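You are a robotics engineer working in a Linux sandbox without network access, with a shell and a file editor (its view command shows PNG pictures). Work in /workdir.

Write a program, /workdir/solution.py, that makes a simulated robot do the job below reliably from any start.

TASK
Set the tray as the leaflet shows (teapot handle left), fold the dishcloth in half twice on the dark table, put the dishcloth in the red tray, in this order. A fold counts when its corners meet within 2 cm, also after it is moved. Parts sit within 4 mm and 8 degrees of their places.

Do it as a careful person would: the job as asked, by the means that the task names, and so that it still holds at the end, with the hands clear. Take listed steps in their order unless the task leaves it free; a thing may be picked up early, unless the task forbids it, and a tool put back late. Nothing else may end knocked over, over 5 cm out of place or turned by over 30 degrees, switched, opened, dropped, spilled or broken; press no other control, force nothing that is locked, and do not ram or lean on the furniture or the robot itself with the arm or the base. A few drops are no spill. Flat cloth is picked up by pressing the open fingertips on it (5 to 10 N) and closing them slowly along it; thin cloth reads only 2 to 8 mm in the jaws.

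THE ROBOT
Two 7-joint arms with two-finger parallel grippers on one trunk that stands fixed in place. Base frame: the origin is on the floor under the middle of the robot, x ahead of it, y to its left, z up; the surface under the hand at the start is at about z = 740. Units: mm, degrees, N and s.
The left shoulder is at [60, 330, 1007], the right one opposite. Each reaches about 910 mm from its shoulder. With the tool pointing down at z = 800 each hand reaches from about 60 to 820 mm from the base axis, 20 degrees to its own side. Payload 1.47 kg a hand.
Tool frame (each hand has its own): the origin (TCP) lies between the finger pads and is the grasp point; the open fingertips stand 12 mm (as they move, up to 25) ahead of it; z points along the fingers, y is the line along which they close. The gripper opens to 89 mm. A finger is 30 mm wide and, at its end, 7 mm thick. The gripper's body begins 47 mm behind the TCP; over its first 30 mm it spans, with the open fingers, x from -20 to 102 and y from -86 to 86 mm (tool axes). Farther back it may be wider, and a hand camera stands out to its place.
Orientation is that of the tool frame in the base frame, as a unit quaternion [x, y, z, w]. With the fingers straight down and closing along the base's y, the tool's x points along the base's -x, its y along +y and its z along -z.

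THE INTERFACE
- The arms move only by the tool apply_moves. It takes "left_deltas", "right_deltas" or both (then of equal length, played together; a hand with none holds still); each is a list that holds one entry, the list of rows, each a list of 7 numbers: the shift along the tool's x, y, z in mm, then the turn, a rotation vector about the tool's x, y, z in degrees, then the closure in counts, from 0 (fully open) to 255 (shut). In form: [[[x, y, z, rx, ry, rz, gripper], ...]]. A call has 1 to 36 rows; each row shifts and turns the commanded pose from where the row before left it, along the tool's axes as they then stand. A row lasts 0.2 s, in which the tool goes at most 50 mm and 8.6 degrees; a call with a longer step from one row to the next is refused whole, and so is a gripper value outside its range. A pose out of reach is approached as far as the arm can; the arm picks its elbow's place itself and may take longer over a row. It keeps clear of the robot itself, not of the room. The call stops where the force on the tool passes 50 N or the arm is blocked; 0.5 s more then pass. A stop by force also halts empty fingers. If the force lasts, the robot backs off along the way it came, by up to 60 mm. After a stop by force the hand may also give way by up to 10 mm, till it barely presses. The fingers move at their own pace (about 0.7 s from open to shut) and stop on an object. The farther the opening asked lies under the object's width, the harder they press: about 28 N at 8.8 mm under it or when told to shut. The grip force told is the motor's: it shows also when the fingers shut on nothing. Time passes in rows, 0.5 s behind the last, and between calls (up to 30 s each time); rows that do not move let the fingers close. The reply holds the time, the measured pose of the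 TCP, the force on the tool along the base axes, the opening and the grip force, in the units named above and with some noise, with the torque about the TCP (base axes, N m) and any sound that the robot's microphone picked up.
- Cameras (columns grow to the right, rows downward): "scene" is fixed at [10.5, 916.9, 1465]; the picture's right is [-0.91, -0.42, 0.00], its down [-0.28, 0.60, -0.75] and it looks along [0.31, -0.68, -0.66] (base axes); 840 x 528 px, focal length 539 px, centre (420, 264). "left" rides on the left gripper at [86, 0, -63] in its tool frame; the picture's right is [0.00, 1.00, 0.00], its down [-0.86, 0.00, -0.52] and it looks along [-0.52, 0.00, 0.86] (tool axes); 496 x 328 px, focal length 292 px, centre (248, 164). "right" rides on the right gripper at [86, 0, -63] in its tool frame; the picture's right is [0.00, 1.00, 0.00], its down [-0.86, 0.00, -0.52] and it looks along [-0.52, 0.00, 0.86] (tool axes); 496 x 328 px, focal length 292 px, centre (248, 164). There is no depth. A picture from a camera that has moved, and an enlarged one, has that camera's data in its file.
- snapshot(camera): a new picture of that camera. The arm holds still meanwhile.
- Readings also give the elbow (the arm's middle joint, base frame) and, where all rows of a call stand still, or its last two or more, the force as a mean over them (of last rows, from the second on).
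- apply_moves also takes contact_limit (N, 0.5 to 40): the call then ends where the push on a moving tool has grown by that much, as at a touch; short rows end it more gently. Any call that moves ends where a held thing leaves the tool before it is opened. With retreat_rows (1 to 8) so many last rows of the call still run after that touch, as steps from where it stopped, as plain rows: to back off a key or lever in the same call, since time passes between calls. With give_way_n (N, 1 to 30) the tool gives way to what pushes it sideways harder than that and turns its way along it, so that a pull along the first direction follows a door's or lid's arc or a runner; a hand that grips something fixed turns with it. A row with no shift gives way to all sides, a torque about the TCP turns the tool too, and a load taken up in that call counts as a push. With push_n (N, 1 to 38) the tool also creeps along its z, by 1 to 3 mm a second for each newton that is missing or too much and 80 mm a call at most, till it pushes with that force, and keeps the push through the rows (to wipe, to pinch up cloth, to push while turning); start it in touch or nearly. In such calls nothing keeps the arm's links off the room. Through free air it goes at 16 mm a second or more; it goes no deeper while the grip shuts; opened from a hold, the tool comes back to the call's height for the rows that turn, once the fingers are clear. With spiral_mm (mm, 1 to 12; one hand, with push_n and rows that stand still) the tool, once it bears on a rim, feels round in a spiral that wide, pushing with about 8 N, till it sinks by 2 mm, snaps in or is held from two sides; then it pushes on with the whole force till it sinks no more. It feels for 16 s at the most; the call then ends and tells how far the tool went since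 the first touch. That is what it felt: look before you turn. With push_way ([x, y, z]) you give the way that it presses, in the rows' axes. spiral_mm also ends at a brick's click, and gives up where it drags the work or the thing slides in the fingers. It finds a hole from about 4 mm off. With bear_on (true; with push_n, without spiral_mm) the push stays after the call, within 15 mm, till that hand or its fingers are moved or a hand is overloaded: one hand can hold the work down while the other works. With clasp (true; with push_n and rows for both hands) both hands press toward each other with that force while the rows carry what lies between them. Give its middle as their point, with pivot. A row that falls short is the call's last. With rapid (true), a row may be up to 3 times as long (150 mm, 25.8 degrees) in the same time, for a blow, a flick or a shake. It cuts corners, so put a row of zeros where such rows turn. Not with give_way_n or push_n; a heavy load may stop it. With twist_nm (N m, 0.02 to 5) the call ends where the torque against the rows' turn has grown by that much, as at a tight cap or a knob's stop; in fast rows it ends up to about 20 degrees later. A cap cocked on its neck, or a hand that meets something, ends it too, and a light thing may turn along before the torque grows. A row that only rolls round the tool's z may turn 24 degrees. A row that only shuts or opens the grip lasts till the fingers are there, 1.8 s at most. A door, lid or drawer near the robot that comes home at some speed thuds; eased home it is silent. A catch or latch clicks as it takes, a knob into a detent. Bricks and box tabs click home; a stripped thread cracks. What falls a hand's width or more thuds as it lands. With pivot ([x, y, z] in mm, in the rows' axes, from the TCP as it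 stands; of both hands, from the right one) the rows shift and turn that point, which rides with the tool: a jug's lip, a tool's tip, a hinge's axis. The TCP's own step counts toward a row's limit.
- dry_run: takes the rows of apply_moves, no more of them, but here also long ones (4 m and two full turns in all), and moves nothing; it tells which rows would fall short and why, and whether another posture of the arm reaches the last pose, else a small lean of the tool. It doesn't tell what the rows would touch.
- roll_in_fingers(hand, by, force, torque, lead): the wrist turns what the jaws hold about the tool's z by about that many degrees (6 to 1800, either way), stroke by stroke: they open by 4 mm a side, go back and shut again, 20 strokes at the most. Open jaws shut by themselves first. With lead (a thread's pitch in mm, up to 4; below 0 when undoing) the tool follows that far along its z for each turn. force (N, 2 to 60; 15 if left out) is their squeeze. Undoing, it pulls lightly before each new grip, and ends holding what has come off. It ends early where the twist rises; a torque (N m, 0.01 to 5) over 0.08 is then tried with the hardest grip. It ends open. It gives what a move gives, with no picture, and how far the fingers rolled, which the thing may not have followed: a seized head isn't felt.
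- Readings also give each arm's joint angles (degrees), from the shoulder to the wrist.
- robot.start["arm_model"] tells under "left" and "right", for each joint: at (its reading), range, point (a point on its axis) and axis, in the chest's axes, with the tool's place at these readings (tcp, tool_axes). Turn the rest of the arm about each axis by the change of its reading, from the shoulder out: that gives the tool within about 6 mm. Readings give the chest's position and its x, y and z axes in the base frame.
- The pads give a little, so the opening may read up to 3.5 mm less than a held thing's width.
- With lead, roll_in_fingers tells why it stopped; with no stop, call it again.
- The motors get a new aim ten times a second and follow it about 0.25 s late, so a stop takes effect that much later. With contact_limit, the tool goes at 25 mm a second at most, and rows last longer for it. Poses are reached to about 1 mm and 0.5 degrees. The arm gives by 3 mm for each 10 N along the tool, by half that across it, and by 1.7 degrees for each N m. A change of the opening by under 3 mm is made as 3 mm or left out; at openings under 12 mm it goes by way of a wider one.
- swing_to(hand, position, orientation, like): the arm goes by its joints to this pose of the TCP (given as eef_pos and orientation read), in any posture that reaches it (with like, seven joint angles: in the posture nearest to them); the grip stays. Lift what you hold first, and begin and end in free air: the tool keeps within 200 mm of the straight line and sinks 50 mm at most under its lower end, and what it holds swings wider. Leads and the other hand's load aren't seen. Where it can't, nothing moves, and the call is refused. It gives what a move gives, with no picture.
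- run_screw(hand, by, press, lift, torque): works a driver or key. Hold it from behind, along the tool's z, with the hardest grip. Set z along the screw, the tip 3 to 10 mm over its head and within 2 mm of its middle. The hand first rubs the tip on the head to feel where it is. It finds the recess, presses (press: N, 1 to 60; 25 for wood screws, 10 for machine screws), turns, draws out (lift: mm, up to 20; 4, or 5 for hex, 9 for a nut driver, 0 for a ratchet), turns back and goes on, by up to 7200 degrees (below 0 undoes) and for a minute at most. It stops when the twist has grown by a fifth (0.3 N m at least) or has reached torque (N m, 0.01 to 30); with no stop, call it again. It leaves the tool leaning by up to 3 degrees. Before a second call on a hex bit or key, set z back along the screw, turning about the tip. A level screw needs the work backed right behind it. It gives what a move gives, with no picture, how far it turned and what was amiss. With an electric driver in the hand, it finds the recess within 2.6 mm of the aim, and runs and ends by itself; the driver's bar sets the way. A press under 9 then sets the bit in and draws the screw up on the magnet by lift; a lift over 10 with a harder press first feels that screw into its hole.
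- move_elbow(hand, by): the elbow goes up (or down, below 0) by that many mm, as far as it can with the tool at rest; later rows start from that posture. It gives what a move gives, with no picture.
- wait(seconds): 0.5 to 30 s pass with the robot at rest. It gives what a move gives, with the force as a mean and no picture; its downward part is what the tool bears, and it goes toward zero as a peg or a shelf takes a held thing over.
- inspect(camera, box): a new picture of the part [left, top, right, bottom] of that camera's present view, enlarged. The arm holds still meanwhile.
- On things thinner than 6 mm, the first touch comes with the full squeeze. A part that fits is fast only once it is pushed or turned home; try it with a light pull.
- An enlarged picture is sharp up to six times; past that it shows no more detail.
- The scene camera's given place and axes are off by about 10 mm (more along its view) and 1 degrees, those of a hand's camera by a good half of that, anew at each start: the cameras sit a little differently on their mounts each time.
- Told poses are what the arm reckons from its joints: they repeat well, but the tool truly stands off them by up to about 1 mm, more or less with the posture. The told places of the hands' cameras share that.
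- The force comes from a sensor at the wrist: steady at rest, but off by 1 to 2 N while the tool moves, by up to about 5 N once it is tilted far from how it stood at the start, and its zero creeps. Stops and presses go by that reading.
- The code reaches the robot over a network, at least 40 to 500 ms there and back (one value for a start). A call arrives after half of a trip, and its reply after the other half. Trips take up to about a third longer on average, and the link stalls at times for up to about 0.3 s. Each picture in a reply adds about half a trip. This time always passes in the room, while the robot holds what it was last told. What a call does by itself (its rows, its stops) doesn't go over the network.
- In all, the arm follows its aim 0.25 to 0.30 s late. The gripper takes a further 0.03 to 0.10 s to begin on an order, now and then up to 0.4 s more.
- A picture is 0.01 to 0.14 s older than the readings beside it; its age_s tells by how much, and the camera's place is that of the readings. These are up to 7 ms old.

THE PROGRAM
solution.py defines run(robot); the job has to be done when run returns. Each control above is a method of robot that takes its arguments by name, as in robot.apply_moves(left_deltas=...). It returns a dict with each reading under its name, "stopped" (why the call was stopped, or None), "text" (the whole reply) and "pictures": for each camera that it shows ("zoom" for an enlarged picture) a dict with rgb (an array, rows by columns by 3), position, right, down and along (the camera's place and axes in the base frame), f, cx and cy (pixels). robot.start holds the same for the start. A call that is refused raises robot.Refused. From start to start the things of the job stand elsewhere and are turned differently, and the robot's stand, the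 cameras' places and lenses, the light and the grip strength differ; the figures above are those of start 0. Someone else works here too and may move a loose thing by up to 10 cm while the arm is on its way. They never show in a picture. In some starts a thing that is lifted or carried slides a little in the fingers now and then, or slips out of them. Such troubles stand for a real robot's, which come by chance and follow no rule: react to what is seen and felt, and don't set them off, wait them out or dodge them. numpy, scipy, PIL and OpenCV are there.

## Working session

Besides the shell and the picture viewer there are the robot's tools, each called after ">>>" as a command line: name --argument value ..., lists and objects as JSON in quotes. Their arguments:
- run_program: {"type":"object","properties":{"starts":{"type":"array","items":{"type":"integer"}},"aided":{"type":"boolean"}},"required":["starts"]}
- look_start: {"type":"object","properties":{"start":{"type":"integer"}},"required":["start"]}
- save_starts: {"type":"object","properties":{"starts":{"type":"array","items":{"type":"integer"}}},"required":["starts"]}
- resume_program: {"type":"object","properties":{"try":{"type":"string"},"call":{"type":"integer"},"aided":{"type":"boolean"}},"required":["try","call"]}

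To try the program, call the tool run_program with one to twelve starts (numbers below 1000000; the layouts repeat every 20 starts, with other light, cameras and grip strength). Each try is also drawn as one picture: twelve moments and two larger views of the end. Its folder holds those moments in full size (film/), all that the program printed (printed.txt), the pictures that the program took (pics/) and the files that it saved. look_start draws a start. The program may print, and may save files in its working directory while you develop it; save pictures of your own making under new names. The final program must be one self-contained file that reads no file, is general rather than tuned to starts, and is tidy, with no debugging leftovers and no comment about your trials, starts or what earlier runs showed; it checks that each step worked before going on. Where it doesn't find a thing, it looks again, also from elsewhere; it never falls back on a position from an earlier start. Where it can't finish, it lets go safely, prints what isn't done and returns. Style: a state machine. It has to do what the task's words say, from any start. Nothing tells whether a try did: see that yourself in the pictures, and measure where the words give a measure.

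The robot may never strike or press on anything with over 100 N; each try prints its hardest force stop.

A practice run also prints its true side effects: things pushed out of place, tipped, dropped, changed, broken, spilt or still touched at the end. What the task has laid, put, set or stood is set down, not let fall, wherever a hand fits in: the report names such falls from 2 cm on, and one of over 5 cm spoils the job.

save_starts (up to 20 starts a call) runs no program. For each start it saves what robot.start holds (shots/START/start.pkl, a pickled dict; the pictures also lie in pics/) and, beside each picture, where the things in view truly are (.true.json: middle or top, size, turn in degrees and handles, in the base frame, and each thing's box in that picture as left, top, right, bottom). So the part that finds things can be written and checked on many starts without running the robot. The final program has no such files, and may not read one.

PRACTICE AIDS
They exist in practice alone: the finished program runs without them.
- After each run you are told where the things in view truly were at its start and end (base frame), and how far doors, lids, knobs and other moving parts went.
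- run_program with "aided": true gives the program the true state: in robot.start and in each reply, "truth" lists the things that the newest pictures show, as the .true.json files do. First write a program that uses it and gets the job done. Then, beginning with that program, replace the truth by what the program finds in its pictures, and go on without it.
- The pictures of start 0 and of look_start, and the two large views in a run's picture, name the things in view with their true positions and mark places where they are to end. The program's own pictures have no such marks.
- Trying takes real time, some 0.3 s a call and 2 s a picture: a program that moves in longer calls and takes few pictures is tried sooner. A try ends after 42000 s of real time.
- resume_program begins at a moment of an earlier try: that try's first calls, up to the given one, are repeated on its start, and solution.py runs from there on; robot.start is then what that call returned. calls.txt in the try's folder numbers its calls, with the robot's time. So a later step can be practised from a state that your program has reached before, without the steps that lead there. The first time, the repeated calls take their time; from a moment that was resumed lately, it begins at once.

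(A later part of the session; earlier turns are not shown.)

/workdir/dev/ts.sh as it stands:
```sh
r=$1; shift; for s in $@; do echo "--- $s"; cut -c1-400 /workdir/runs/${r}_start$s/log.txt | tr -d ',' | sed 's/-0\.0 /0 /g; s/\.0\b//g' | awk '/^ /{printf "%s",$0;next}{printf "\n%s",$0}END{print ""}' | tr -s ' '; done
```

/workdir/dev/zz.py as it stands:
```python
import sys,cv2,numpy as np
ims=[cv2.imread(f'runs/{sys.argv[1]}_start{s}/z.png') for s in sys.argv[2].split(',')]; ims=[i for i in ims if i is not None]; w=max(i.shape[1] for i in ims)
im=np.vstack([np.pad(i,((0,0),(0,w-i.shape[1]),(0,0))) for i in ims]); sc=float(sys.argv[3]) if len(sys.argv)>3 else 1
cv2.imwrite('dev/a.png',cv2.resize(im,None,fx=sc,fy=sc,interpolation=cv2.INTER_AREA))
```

```bash
cd /workdir; sh dev/ts.sh 047 113 114 116 117 118 119 120 121 122 123; sed -i "s/for s in sys.argv\[2\].split(',')\]; w=/for s in sys.argv[2].split(',')]; ims=[i for i in ims if i is not None]; w=/" dev/zz.py; python3 dev/zz.py 047 113,114,116,117,118,119,120,121,122,123 0.7
```

```text
--- 113

slide teapot 15 [0 0 0] err [1.8 -0.1 4.8 5 2]
TROUBLE grip the cup is not where it was 246.6 pic 49 [-57.6 -20.1 0 0] 64.8 [361.2 340 828.4]
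TEA END 0 341 [2 4 0 0 7 0 0 0 0] pics 70
PAR (27 48 11 3 -5 44)
fold1 e1 [[-8 20] [6 24]] e2 [[-20 -273] [-6 -269]] max 293 h 18 sheet [186.5 308.2] -0.7 True len [179 175] bal [(-1.6 -0.01) (-2.2 0.04) (-2.7 0.34)] z [0.1 0.8] w [11.5 4.8] w 3.1 11.5
press [[-15 -11 0] [-11 -16 12] [-5 -26 0]] max 26 26 h 23 sheet [191.3 159.4] -3.1 True
pinned [[-15 -11 3] [-10 -14 4] [-4 -25 0]] max 25 25 h 23 bal [(-3 0.44) (-2.7 0.56) (-2.2 0.15) (-2.5 0.1) (-2.9 0.31)] z [1.6] w [5.5]
pinched [[-15 -11 2] [-10 -14 4] [-4 -25 0]] max 25 25 h 25 w 1.9 1.9
down [[-12 -13 2] [-8 -31 12] [-4 -26 0]] max 34 32 h 34
TRAY [[-12 -13 2] [-9 -31 12] [-4 -26 0]] max 34 32 h 25 sheet ([186 168] 1 [2 8] True)
--- 114

slide cup 50 [0 0 0] err [-0.7 -0.2 8.6 1]
TROUBLE set_down the cup did not go into its place 295.9 pic 51 [131.7 -86.4 0 0] 47.6 [429.3 262.9 815.8]
slide cup 66 [0 0 0] err [-0.6 0 -10.4 0]
TEA END 0 493 [0 4 0 0 8 5 5 0 0 8 9 9 8 11 9 9 8 8 8 10 12 8 9 12 13 -6 0] pics 72
PAR (22 52 11 3 -5 44)
fold1 e1 [[-2 2] [-11 3]] e2 [[1 -273] [-8 -272]] max 275 h 15 sheet [177.7 284.3] -0.3 True len [171 174]
STOP 586.4 stopped in row 12 (left hand): the force on the tool passed its limit at 50 N (the readings are from after the stop); th [('right' [453 -214 769] [-12 20 27 129 -5 46 18]) ('left' [327 -213 767] [44 46 26 88 -26 56 -101])] [] bal [(-1.6 0.13) (-1.9 0.1) (-2.3 0.25)] z [0.5 0.6] w [4.8 6.8] w 6.8 4.4
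press [[7 15 -2] [9 7 4] [11 -5 -2]] max 20 20 h 22 sheet [180.2 146.4] -1.8 True
pinned [[7 16 -1] [9 6 3] [11 -5 -1]] max 21 21 h 22 bal [(-3 0.35)] z [1.2] w [6.1]
pinched [[7 16 -1] [9 7 3] [11 -5 -1]] max 21 21 h 36 w 2.4 2.4
down [[15 8 -2] [13 -3 4] [11 -4 -2]] max 17 17 h 43
TRAY [[14 9 -2] [13 -2 4] [11 -4 -2]] max 16 16 h 28 sheet ([181 144] -2 [6 -1] True)
--- 116

slide caddy lid 34 [-2.7 0.9 1.9] err [-2.3 -0.9 -2.6 0]
TEA END 0 303.9 [0 3 0 0 5 0 0 0 0] pics 55
PAR (27 52 11 3 -5 44)
fold1 e1 [[7 21] [-5 39]] e2 [[-11 -273] [-23 -255]] max 294 h 16 sheet [183.6 300.3] -0.8 False len [171 166] bal [(-1.6 0.03) (-2.1 0.08) (-2.6 0.48) (-2.2 0.22) (-2.2 0.21)] z [0.1 0.5] w [12.8 6.7] w 3.1 3.1
press [[-12 -25 5] [-18 -31 7] [6 -40 0]] max 40 40 h 26 sheet [190 160] 0 False
pinned [[-13 -25 0] [-19 -31 3] [6 -39 0]] max 39 39 h 26 bal [(-3 0.53) (-2.5 0.38)] z [0.9] w [2.3]
pinched [[-13 -26 0] [-19 -32 3] [6 -39 0]] max 39 39 h 46 w 2.3 2.3
down [[-8 -39 1] [-15 -46 4] [-2 -14 0]] max 48 48 h 56
TRAY [[-9 -36 1] [-17 -43 3] [-2 -14 0]] max 46 46 h 30 sheet ([188 157] 12 [-14 -5] False)
--- 117

TROUBLE survey the caddy was not found 35 pic 16 None 88.8 [367.7 603.1 1070.6]
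TEA END 9 96.7 []
--- 118

STOP 248 the move fell short [('left' [624 35 900] [20 37 11 77 -7 67 1])] []
off caddy lid [-2.2 -1.2 0 0]
TROUBLE grip the cup is not where it was 256.6 pic 39 [49.9 -24.7 0 0] 63.2 [500.3 327.2 828.6]
TEA END 0 438.4 [0 2 0 5 5 5 5 0 9 0 0 0 4 5 4 4 0] pics 67
PAR (27 52 11 3 -5 44)
fold1 e1 [[-38 -1] [-13 3]] e2 [[3 -269] [28 -265]] max 271 h 20 sheet [164 260] 0 True len [78 162] bal [(-1.6 0.72) (-0.8 0.38) (-0.8 0.36) (-0.8 0.39) (-0.8 0.44)] z [1.7 1.3] w [11.6 6.1] w 6.1 10.9
press [[4 -58 16] [41 -62 9] [13 -2 0]] max 74 74 h 24 sheet [162 114] 0 False
pinned [[12 -54 10] [45 -59 9] [13 -1 -1]] max 74 74 h 37 bal [(-3 0.33)] z [2.2] w [11.2]
pinched [[14 -54 10] [48 -58 13] [13 -2 -1]] max 76 75 h 40 w 11.2 11.2
down [[13 7 2] [37 -25 15] [13 -4 -1]] max 47 44 h 43
TRAY [[13 7 2] [29 -26 20] [13 -4 -1]] max 43 38 h 35 sheet ([163 138] -1 [7 -2] True)
--- 119

TEA END 0 315.3 [0 4 0 0 8 0 0 0 0] pics 55
PAR (27 52 11 3 -5 44)
fold1 e1 [[-9 5] [-8 7]] e2 [[1 -274] [2 -272]] max 279 h 17 sheet [175.7 285.5] -1.3 True len [170 172] bal [(-1.6 0.04) (-2.1 0.32)] z [-0.1 0.4] w [6.8 4] w 4 4.8
press [[20 6 13] [23 -8 20] [12 -4 -1]] max 31 24 h 24 sheet [181.7 141.4] -4.3 True
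pinned [[20 8 0] [26 -9 -1] [11 -4 -3]] max 27 27 h 25 bal [(-3 0.62) (-2.4 0.41)] z [0.8] w [3.6]
pinched [[20 9 0] [26 -8 -1] [12 -3 -3]] max 27 27 h 39 w 3.2 3.2
down [[17 -1 11] [10 -24 2] [11 -4 -2]] max 26 26 h 55
TRAY [[16 -2 11] [9 -24 2] [11 -5 -2]] max 25 25 h 25 sheet ([181 145] -2 [8 -14] True)
--- 120

TEA END 0 272.1 [0 4 0 0 7 0 0 0 0] pics 54
PAR (27 52 11 3 -8 44)
fold1 e1 [[-3 41] [51 36]] e2 [[-53 -268] [1 -273]] max 313 h 29 sheet [177.6 304.2] -0.2 True len [166 139] bal [(-1.6 0.04) (-2.1 0.21) (-2.1 0.15) (-2.4 0.4)] z [0 0.9] w [4.6 6.8] w 3 4.6
press [[-48 -55 -1] [-27 -47 17] [-42 -34 -1]] max 73 73 h 31 sheet [178.2 154.7] 7.6 True
pinned [[-50 -57 1] [-27 -59 9] [-44 -36 0]] max 75 75 h 30 bal [(-3 0.23)] z [1.2] w [6.8]
pinched [[-49 -57 3] [-27 -58 8] [-44 -36 0]] max 75 75 h 45 w 4.2 4.2
down [[-46 -56 2] [-30 -47 19] [-40 -20 0]] max 72 72 h 43
TRAY [[-48 -55 2] [-36 -44 19] [-40 -20 0]] max 73 73 h 36 sheet ([172 154] -2 [1 -8] True)
--- 121

off teapot [0.2 -1 3 4 2]
TROUBLE grip the teapot lid is not where it was 137.9 pic 25 [2.9 -69.3 0 0] 34 [327.8 76.8 812.4]
slide cup 61 [0 0 0] err [0.2 0.5 11.8 0]
TROUBLE set_down the cup did not go into its place 316.6 pic 62 [-3.8 -90.9 0 0] 47.7 [532.6 180.8 816.4]
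slide cup 83 [0 0 0] err [0.9 -1.2 -5.6 4]
TEA END 0 536.6 [2 4 0 0 0 0 11 11 11 11 10 10 10 9 10 10 10 9 10 11 13 8 0 -6 0] pics 89
PAR (22 52 11 3 -8 56)
fold1 e1 [[-4 25] [-25 79]] e2 [[-14 -272] [-35 -218]] max 297 h 17 sheet [187.6 299] 0.7 False len [172 157] bal [(-1.6 0.04) (-2.1 0.03) (-2.7 0.51) (-2.2 0.26)] z [0.7 0.7] w [3.6 3.2] w 3.2 3.6
press [[-11 -29 0] [-4 -15 12] [44 -70 0]] max 82 82 h 38 sheet [190.1 149.3] 15.8 True
pinned [[-12 -29 0] [-4 -12 0] [43 -68 0]] max 80 80 h 38 bal [(-3 0.32)] z [1.6] w [13.7]
pinched [[-11 -29 0] [-4 -12 0] [45 -66 0]] max 79 79 h 39 w 13.1 13.1
down [[-26 -28 2] [-23 -25 12] [-28 -15 0]] max 38 38 h 46
TRAY [[-25 -28 2] [-23 -25 12] [-28 -15 0]] max 37 37 h 28 sheet ([185 155] -10 [7 -12] False)
--- 122

off teapot lid [0.1 2.6 0 0]
TEA END 0 282.6 [0 4 0 0 6 0 0 0 0] pics 55
PAR (27 48 11 3 -5 44)
fold1 e1 [[3 7] [1 8]] e2 [[-5 -274] [-7 -273]] max 281 h 19 sheet [177.7 287.5] -1.9 True len [162 169] bal [(-1.6 -0.07) (-2.3 0.12) (-2.7 0.31)] z [0.3 0.7] w [12.7 3.2] w 3.2 12.7
press [[7 -5 3] [1 -20 14] [3 -16 0]] max 24 20 h 28 sheet [178.7 152.7] 2.3 True
pinned [[7 -5 1] [1 -18 4] [2 -15 -3]] max 18 18 h 26 bal [(-3 0.34)] z [1.4] w [11.9]
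pinched [[7 -4 1] [0 -19 2] [2 -15 -3]] max 19 19 h 32 w 11.6 11.6
down [[12 -5 1] [1 -24 8] [3 -7 -2]] max 25 24 h 51
TRAY [[12 -5 1] [2 -25 8] [3 -6 -2]] max 26 25 h 33 sheet ([176 148] -5 [7 -6] True)
--- 123

TROUBLE grip the teapot is not where it was 59.8 pic 12 [26.6 -59 0 16 0] 84.1 [353.5 269.9 838.1]
off caddy lid [-1.4 1.2 0 3]
TEA END 0 356.8 [-1 3 -1 0 9 0 0 0 0] pics 66
PAR (22 52 11 3 -8 56)
fold1 e1 [[-3 18] [14 18]] e2 [[-16 -274] [1 -274]] max 292 h 17 sheet [181.1 297.9] -0.5 True len [171 171] bal [(-1.6 -0.08) (-2.4 0.19)] z [-0.1 -0.2] w [4.1 3.2] w 3.2 4.1
press [[-3 -18 3] [-1 -24 13] [-8 -20 0]] max 27 24 h 34 sheet [181 157] 0 True
pinned [[-4 -18 3] [-2 -21 5] [-9 -19 0]] max 21 21 h 37 bal [(-3 0.58) (-2.4 0.27)] z [0.8] w [8.4]
pinched [[-4 -19 2] [-2 -22 4] [-9 -21 0]] max 22 22 h 37 w 4.1 4.1
down [[-9 -42 -1] [-10 -48 8] [-3 -16 -1]] max 49 49 h 55
TRAY [[-9 -41 -1] [-12 -47 3] [-3 -16 -1]] max 48 48 h 38 sheet ([182 159] 5 [-1 -17] True)[ WARN:0@0.034] global loadsave.cpp:275 findDecoder imread_('runs/047_start117/z.png'): can't open/read file: check file path/integrity
```

View /workdir/dev/a.png

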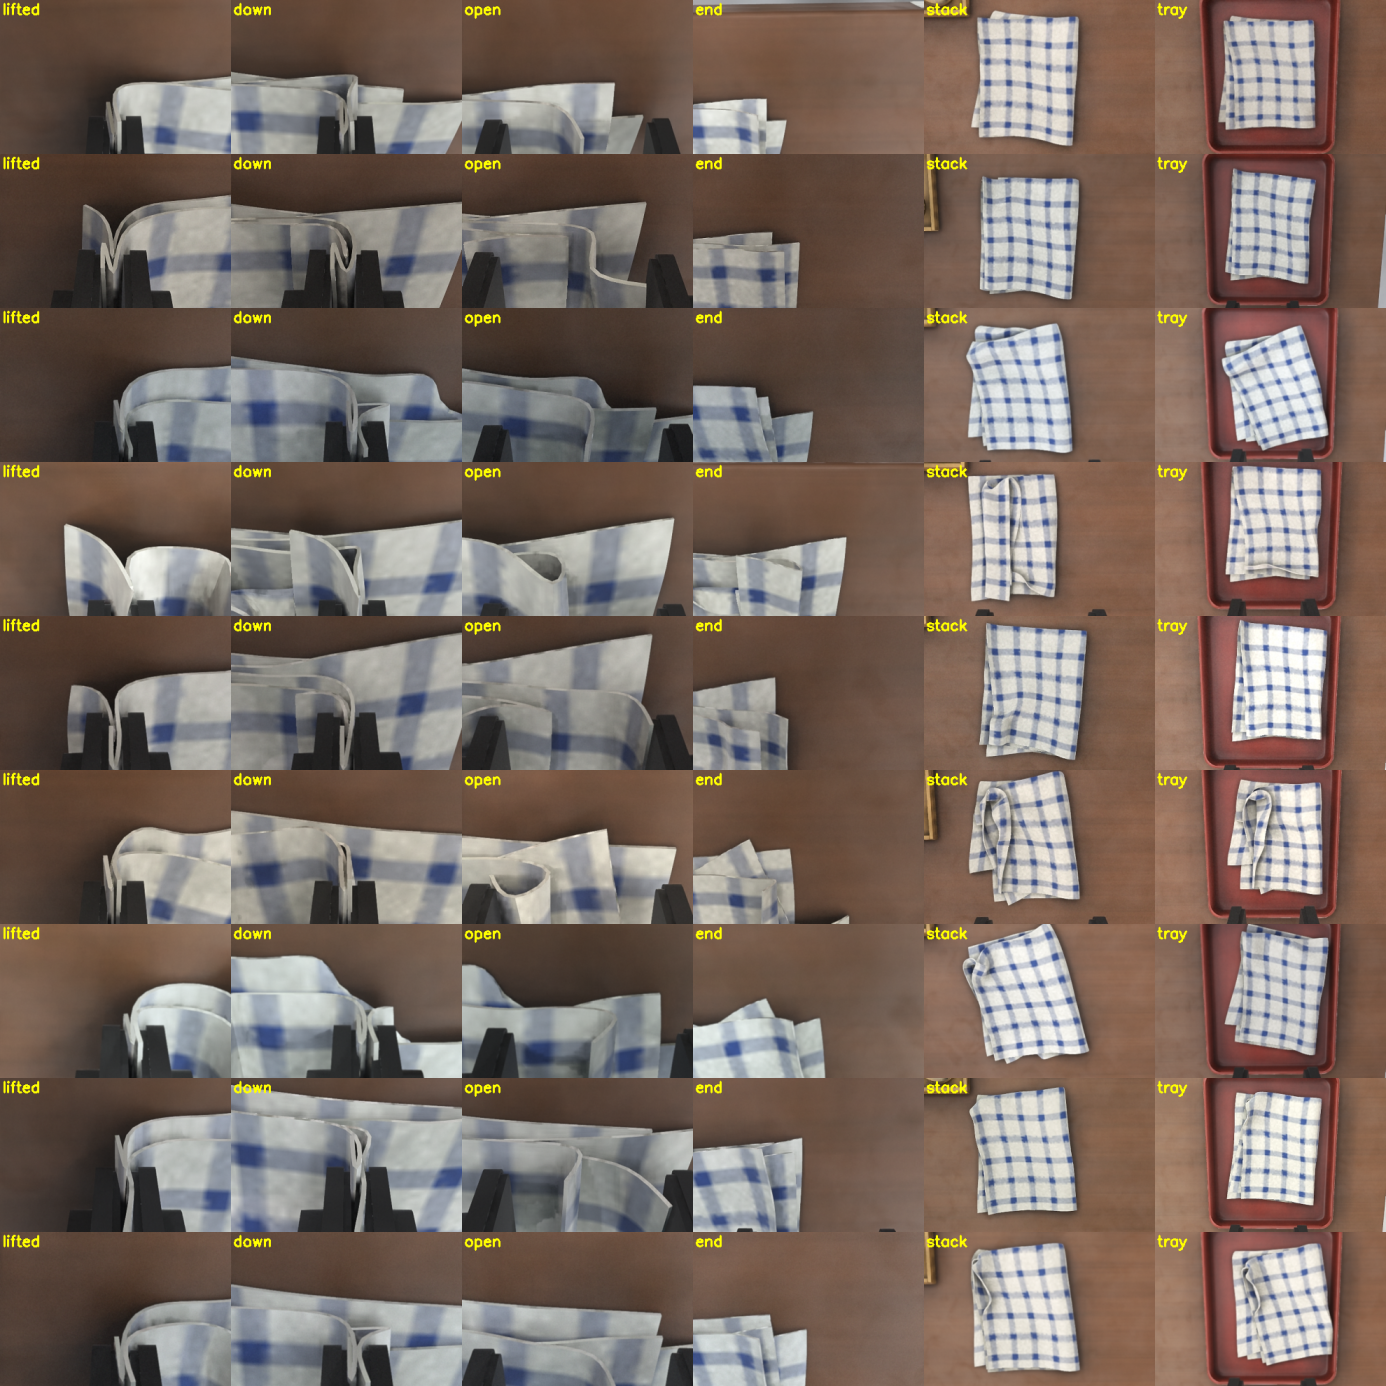

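```bash
cd /workdir && ls . dev src && wc -l src/*.py && cat src/a_core.py
```

```text
.:
dev
pics
runs
shots
solution.py
src
start0

dev:
a.png
b.png
cal9.pkl
cl.py
devtools.py
e1.py
e10.py
e11.py
e12.py
e2.py
e3.py
e4.py
e5.py
e6.py
e7.py
e8.py
e9.py
f1.py
f10.py
f11.py
f12.py
f13.py
f14.py
f15.py
f16.py
f2.py
f2p.py
f3.py
f4.py
f5.py
f6.py
f7.py
f8.py
f9.py
fc.py
g1.py
g2.py
g3.py
keys.py
lib0.py
m0.png
m1.png
m2.png
m3.png
meta.py
mk.sh
mkr.sh
mkt.sh
mont.py
pars.py
pp.py
prof.py
r1.py
r2.py
r3.py
sum.sh
t1.py
t2.py
t3.py
tmp
ts.sh
v1.py
v2.py
v3.py
v4.py
v5.py
v6.py
v7.py
vis0.py
vt.py
zr.py
zz.py

src:
a_core.py
b_things.py
c_sight.py
d_cloth.py
e_tea.py
  340 src/a_core.py
  158 src/b_things.py
  220 src/c_sight.py
  138 src/d_cloth.py
  316 src/e_tea.py
 1172 total
"""Sets the tea tray, folds the dishcloth twice and lays it in the red tray.

Lengths are in mm and angles in degrees, in the robot's base frame.
"""
from contextlib import suppress
from dataclasses import dataclass, replace
from typing import NamedTuple

import cv2
import numpy as np
from scipy.ndimage import gaussian_filter1d, map_coordinates
from scipy.optimize import least_squares
from scipy.sparse.csgraph import connected_components
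from scipy.spatial.transform import Rotation

TABLE = 740.0
X, Y, Z = np.eye(3)


class Trouble(Exception):
    """A step did not go as it should. The remedy, if there is one at hand, is the state to go on with."""

    def __init__(self, what, remedy=None):
        super().__init__(what)
        self.remedy = remedy


# ---------------------------------------------------------------- geometry

def way(angle):
    """The level unit vector at this angle from the base's x axis."""
    a = np.radians(angle)
    return np.stack([np.cos(a), np.sin(a), 0 * a], -1)


def heading(v):
    return float(np.degrees(np.arctan2(v[1], v[0])))


def wrap(angle):
    return (angle + 180) % 360 - 180


def at(p, z):
    return np.array([p[0], p[1], z], float)


def apart(p, q):
    """The level distance between two points."""
    return float(np.hypot(p[0] - q[0], p[1] - q[1]))


def turned(points, angle):
    return Rotation.from_euler('z', angle, degrees=True).apply(points)


@dataclass(frozen=True)
class Pose:
    """A pose of the tool. With all angles zero it points down, its camera toward the robot."""
    p: np.ndarray
    yaw: float
    pitch: float = 0.0
    roll: float = 0.0

    DOWN = np.diag([-1.0, 1.0, -1.0])

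    @classmethod
    def read(cls, position, quaternion):
        turn = Rotation.from_matrix(Rotation.from_quat(quaternion).as_matrix() @ cls.DOWN)
        return cls(np.array(position, float), *turn.as_euler('ZYX', degrees=True))

    @property
    def axes(self):
        return Rotation.from_euler('ZYX', [self.yaw, self.pitch, self.roll], degrees=True).as_matrix() @ self.DOWN

    def shifted(self, by):
        return replace(self, p=self.p + by)

    def raised_to(self, z):
        return replace(self, p=at(self.p, z))

    def to_base(self, points):
        return np.asarray(points) @ self.axes.T + self.p


# ---------------------------------------------------------------- the hand

CAMERA_PLACE = np.array([86.0, 0.0, -63.0])
CAMERA_AIM = np.array([-0.385, 0.0, 0.923])     # toward the middle of what the fingers leave in sight
OPEN = 89.0


def fingertip(width):
    """How far the fingertips stand ahead of the TCP at this opening."""
    return float(np.interp(width, [0, 8, 19, 37, 54, 72, 89], [24.8, 25.5, 25.7, 24.8, 22.7, 18.7, 12.7]))


def tips_at(point, width, yaw, pitch=0.0, roll=0.0):
    """The pose that brings the middle of the fingertips to this point."""
    pose = Pose(np.asarray(point, float), yaw, pitch, roll)
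    return pose.shifted(-pose.axes[:, 2] * fingertip(width))


def camera_at(target, distance, yaw, pitch, roll=0.0):
    """The pose from which the hand camera looks at the target."""
    pose = Pose(np.asarray(target, float), yaw, pitch, roll)
    return pose.shifted(-pose.axes @ (CAMERA_PLACE + CAMERA_AIM * distance))


def finger_points(width):
    """Points on the outside of the finger on the tool's +y side."""
    return np.array([(x, width / 2 + y, fingertip(width) - back)
                     for back, thick in ((0, 8), (18, 17), (38, 30), (55, 40))
                     for x in (-15, 0, 15) for y in (0, thick)], float)


def hand_points(width):
    """Points on the outside of fingers, gripper body, camera and wrist, in the tool frame."""
    finger = finger_points(width)
    body = [(x, y, z) for z in (-47, -90) for x in np.linspace(-30, 102, 5) for y in np.linspace(-86, 86, 7)
            if abs(y) < 60 or x < 40]
    wrist = [65 * way(a) + z * Z for a in range(0, 360, 45) for z in (-130, -190, -250)]
    return np.vstack([finger, finger * [1, -1, 1], body, wrist])


class Step(NamedTuple):
    """One leg of a move: the pose and the opening to reach (None keeps them), in so many rows at least."""
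    pose: Pose = None
    width: float = None
    rows: int = 1


class Arm:
    """One arm: its readings, its reach and the correction of its camera's mount."""

    def __init__(self, rig, name, shoulder, rest, rest_joints):
        self.rig, self.name = rig, name
        self.shoulder, self.rest, self.rest_joints = np.array(shoulder, float), rest, rest_joints
        self.asked = OPEN
        self.mount, self.calibrated = np.zeros(6), False

    def reading(self, key):
        return self.rig.reply[f'{self.name}_{key}']

    @property
    def pose(self):
        return Pose.read(self.reading('eef_pos'), self.reading('orientation'))

    @property
    def width(self):
        return self.reading('gripper_width')

    def polar(self, pose):
        """Bearing and distance of the wrist from the shoulder, and the hand's turn against the bearing."""
        wrist = pose.p - 247 * pose.axes[:, 2] - self.shoulder
        return heading(wrist), float(np.hypot(*wrist[:2])), (pose.yaw - heading(wrist)) % 360

    def reaches(self, pose):
        _, radius, turn = self.polar(pose)
        rise = pose.p[2] - 247 * pose.axes[2, 2] - self.shoulder[2]
        return radius > 170 and 232 < np.hypot(radius, rise) < 685 and 30 <= turn <= 330

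    def between(self, start, end, share):
        """The pose part way along a straight move; the wrist never turns through its stop."""
        (a, _, turn_a), (b, _, turn_b) = self.polar(start), self.polar(end)
        return Pose(start.p + (end.p - start.p) * share, start.yaw + (b + turn_b - a - turn_a) * share,
                    start.pitch + (end.pitch - start.pitch) * share, start.roll + (end.roll - start.roll) * share)

    def route(self, start, end, legs=6):
        """Poses from start to end that keep the wrist away from the shoulder's axis."""
        poses = [self.between(start, end, k / legs) for k in range(1, legs)]
        least = min(245, self.polar(start)[1], self.polar(end)[1])
        return [q.shifted(way(self.polar(q)[0]) * max(0, least - self.polar(q)[1])) for q in poses] + [end]

    def move(self, *steps, **options):
        return self.rig.move({self: steps}, **options)

    def settle(self, pose):
        """Takes out what is left of the error at the end of a move."""
        for _ in range(2):
            if np.linalg.norm(self.pose.p - pose.p) > 0.5:
                self.move(pose, hold=1)

    def vantage(self, target, distance, yaw):
        """The pose in reach from which the camera looks most squarely down on the target."""
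        leans = sorted(((p, r) for p in range(-24, 25, 8) for r in range(-32, 33, 8)), key=lambda v: np.hypot(*v))
        for turn in (0, 30, -30, 60, -60):
            for pitch, roll in leans:
                pose = camera_at(target, distance, yaw + turn, 23 + pitch, roll)
                if self.reaches(pose):
                    return pose
        return None

    def go_to_rest(self):
        """Swings the empty hand, from free air, into the rest posture."""
        robot = self.rig.robot
        try:
            self.rig.reply = robot.swing_to(hand=self.name, position=self.rest.p.tolist(), like=self.rest_joints,
                                            orientation=Rotation.from_matrix(self.rest.axes).as_quat().tolist())
        except robot.Refused:
            self.move(*self.route(self.pose, self.rest))

    def look(self):
        reply = self.rig.robot.snapshot(camera=self.name)
        return View(reply['pictures'][self.name], self)


class Rig:
    """Both arms, and the moves that they make."""

    def __init__(self, robot):
        self.robot, self.reply = robot, robot.start
        self.left = Arm(self, 'left', (60, 330, 1007), Pose(np.array([420.0, 420, 1020]), 180),
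                        [-14, -21, 0, 129, 0, 72, -14])
        self.right = Arm(self, 'right', (60, -330, 1007), Pose(np.array([400.0, -520, 1020]), 150),
                         [-29, -17, 0, 126, 0, 71, 1])

    def move(self, paths, pace=45.0, hold=0, **options):
        """Runs the arms' steps side by side, pace mm a row. Returns why the move stopped, if it did."""
        paths = {arm: [s if isinstance(s, Step) else Step(s) for s in steps] for arm, steps in paths.items()}
        poses = {arm: arm.pose for arm in paths}
        rows = {arm: [] for arm in paths}
        for steps in zip(*paths.values()):
            count = max(self._rows_needed(arm, poses[arm], step, pace) for arm, step in zip(paths, steps))
            for arm, step in zip(paths, steps):
                rows[arm] += self._rows(arm, poses[arm], step, count)
                poses[arm] = step.pose or poses[arm]
                arm.asked = arm.asked if step.width is None else step.width
        for arm in paths:
            rows[arm] += self._rows(arm, poses[arm], Step(), hold)
        for first in range(0, len(rows[arm]), 36):
            self.reply = self.robot.apply_moves(
                **{f'{arm.name}_deltas': [rows[arm][first:first + 36]] for arm in paths}, **options)
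            if self.reply['stopped']:
                return self.reply['stopped']
        if 'push_n' not in options and any(np.linalg.norm(arm.pose.p - poses[arm].p) > 12 for arm in paths):
            return 'the move fell short'
        return None

    @staticmethod
    def _rows_needed(arm, start, step, pace):
        end = arm.between(start, step.pose or start, 1)
        turn = np.hypot(end.yaw - start.yaw, abs(end.pitch - start.pitch) + abs(end.roll - start.roll))
        return int(max(step.rows, np.ceil(np.linalg.norm(end.p - start.p) / pace), np.ceil(turn / 8)))

    @staticmethod
    def _rows(arm, start, step, count):
        rows, last = [], start
        for k in range(1, count + 1):
            pose = arm.between(start, step.pose or start, k / count)
            width = arm.asked if step.width is None else arm.asked + (step.width - arm.asked) * k / count
            turn = Rotation.from_matrix(last.axes.T @ pose.axes).as_rotvec(degrees=True)
            closure = float(np.clip((OPEN - width) * 255 / OPEN, 0, 255))
            rows.append([*((pose.p - last.p) @ last.axes).tolist(), *turn.tolist(), closure])
            last = pose
        return rows


# ---------------------------------------------------------------- pictures

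class View:
    """A picture of a hand camera, with the means to measure in it."""

    def __init__(self, picture, arm):
        self.arm, self.pose, self.width = arm, arm.pose, arm.width
        self.rgb = np.asarray(picture['rgb'], np.float32)
        self.told_place = np.array(picture['position'], float)
        self.told_axes = np.array([picture['right'], picture['down'], picture['along']], float)
        self.f, self.centre = picture['f'], np.array([picture['cx'] - 0.5, picture['cy'] - 0.5])
        self.clear = np.ones(self.rgb.shape[:2], np.uint8)
        for side in (1, -1):
            finger = self.project(self.pose.to_base(finger_points(self.width) * [1, side, 1]))
            cv2.fillConvexPoly(self.clear, cv2.convexHull(finger.astype(np.int32)), 0)
        self.clear = cv2.erode(self.clear, np.ones((9, 9), np.uint8))

    def camera(self, mount=None):
        mount = self.arm.mount if mount is None else mount
        return (self.told_place + mount[:3] @ self.told_axes,
                Rotation.from_rotvec(mount[3:], degrees=True).as_matrix().T @ self.told_axes)

    def project(self, points):
        place, axes = self.camera()
        q = (np.asarray(points) - place) @ axes.T
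        return q[..., :2] / np.maximum(q[..., 2:], 1) * self.f + self.centre

    def onto(self, pixels, z, mount=None):
        """Where the rays of these pixels meet the level z."""
        place, axes = self.camera(mount)
        rays = (np.asarray(pixels) - self.centre) / self.f @ axes[:2] + axes[2]
        return place + rays * ((z - place[2]) / rays[..., 2])[..., None]

    def colours(self, points):
        """The colours seen at a grid of points, and which of the points are in sight."""
        pixels = self.project(points).astype(np.float32)
        return (cv2.remap(self.rgb, pixels, None, cv2.INTER_LINEAR, borderMode=cv2.BORDER_REPLICATE),
                cv2.remap(self.clear, pixels, None, cv2.INTER_NEAREST) > 0)


class Plan:
    """A view redrawn from above, true to scale at the level of its centre. Rows run along x, columns along y."""

    def __init__(self, view, centre, half, scale=1.0):
        self.origin, self.scale = np.asarray(centre, float) - [half, half, 0], scale
        count = int(2 * half / scale) + 1
        self.rgb, self.seen = view.colours(self.place(np.indices((count, count)).transpose(1, 2, 0)))

    def place(self, cells):
        return self.origin + np.asarray(cells) @ np.eye(2, 3) * self.scale

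    def cell(self, points):
        return np.rint((np.asarray(points) - self.origin)[..., :2] / self.scale).astype(int)

    def blur(self, image, size):
        return cv2.GaussianBlur(np.asarray(image, np.float32), (0, 0), size / self.scale)

    def disc(self, radius):
        size = 2 * int(radius / self.scale) + 1
        return cv2.getStructuringElement(cv2.MORPH_ELLIPSE, (size, size))

    def peaks(self, image, least, spacing):
        """The cells where the image has a peak higher than least."""
        return np.argwhere((image >= cv2.dilate(image, self.disc(spacing))) & (image > least))


def calibrate(arm, sightings):
    """Fits the camera's mount so that all views agree.

    A sighting is a view with the ids, pixels and height of some marks.
    """
    ids = np.concatenate([s[1] for s in sightings])
    count = np.maximum(np.bincount(ids), 1)

    def misfit(mount):
        spots = np.vstack([view.onto(pixels, z, mount) for view, _, pixels, z in sightings])
        return np.concatenate([spots[:, k] - (np.bincount(ids, spots[:, k]) / count)[ids] for k in (0, 1)]
                              + [mount[:3] * 0.03, mount[3:] * 0.35])

    fit = least_squares(misfit, arm.mount, loss='soft_l1', f_scale=0.4)
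    if np.median(abs(fit.fun)) < 0.4 and abs(fit.x[:3]).max() < 40 and abs(fit.x[3:]).max() < 4:
        arm.mount, arm.calibrated = fit.x, True
```

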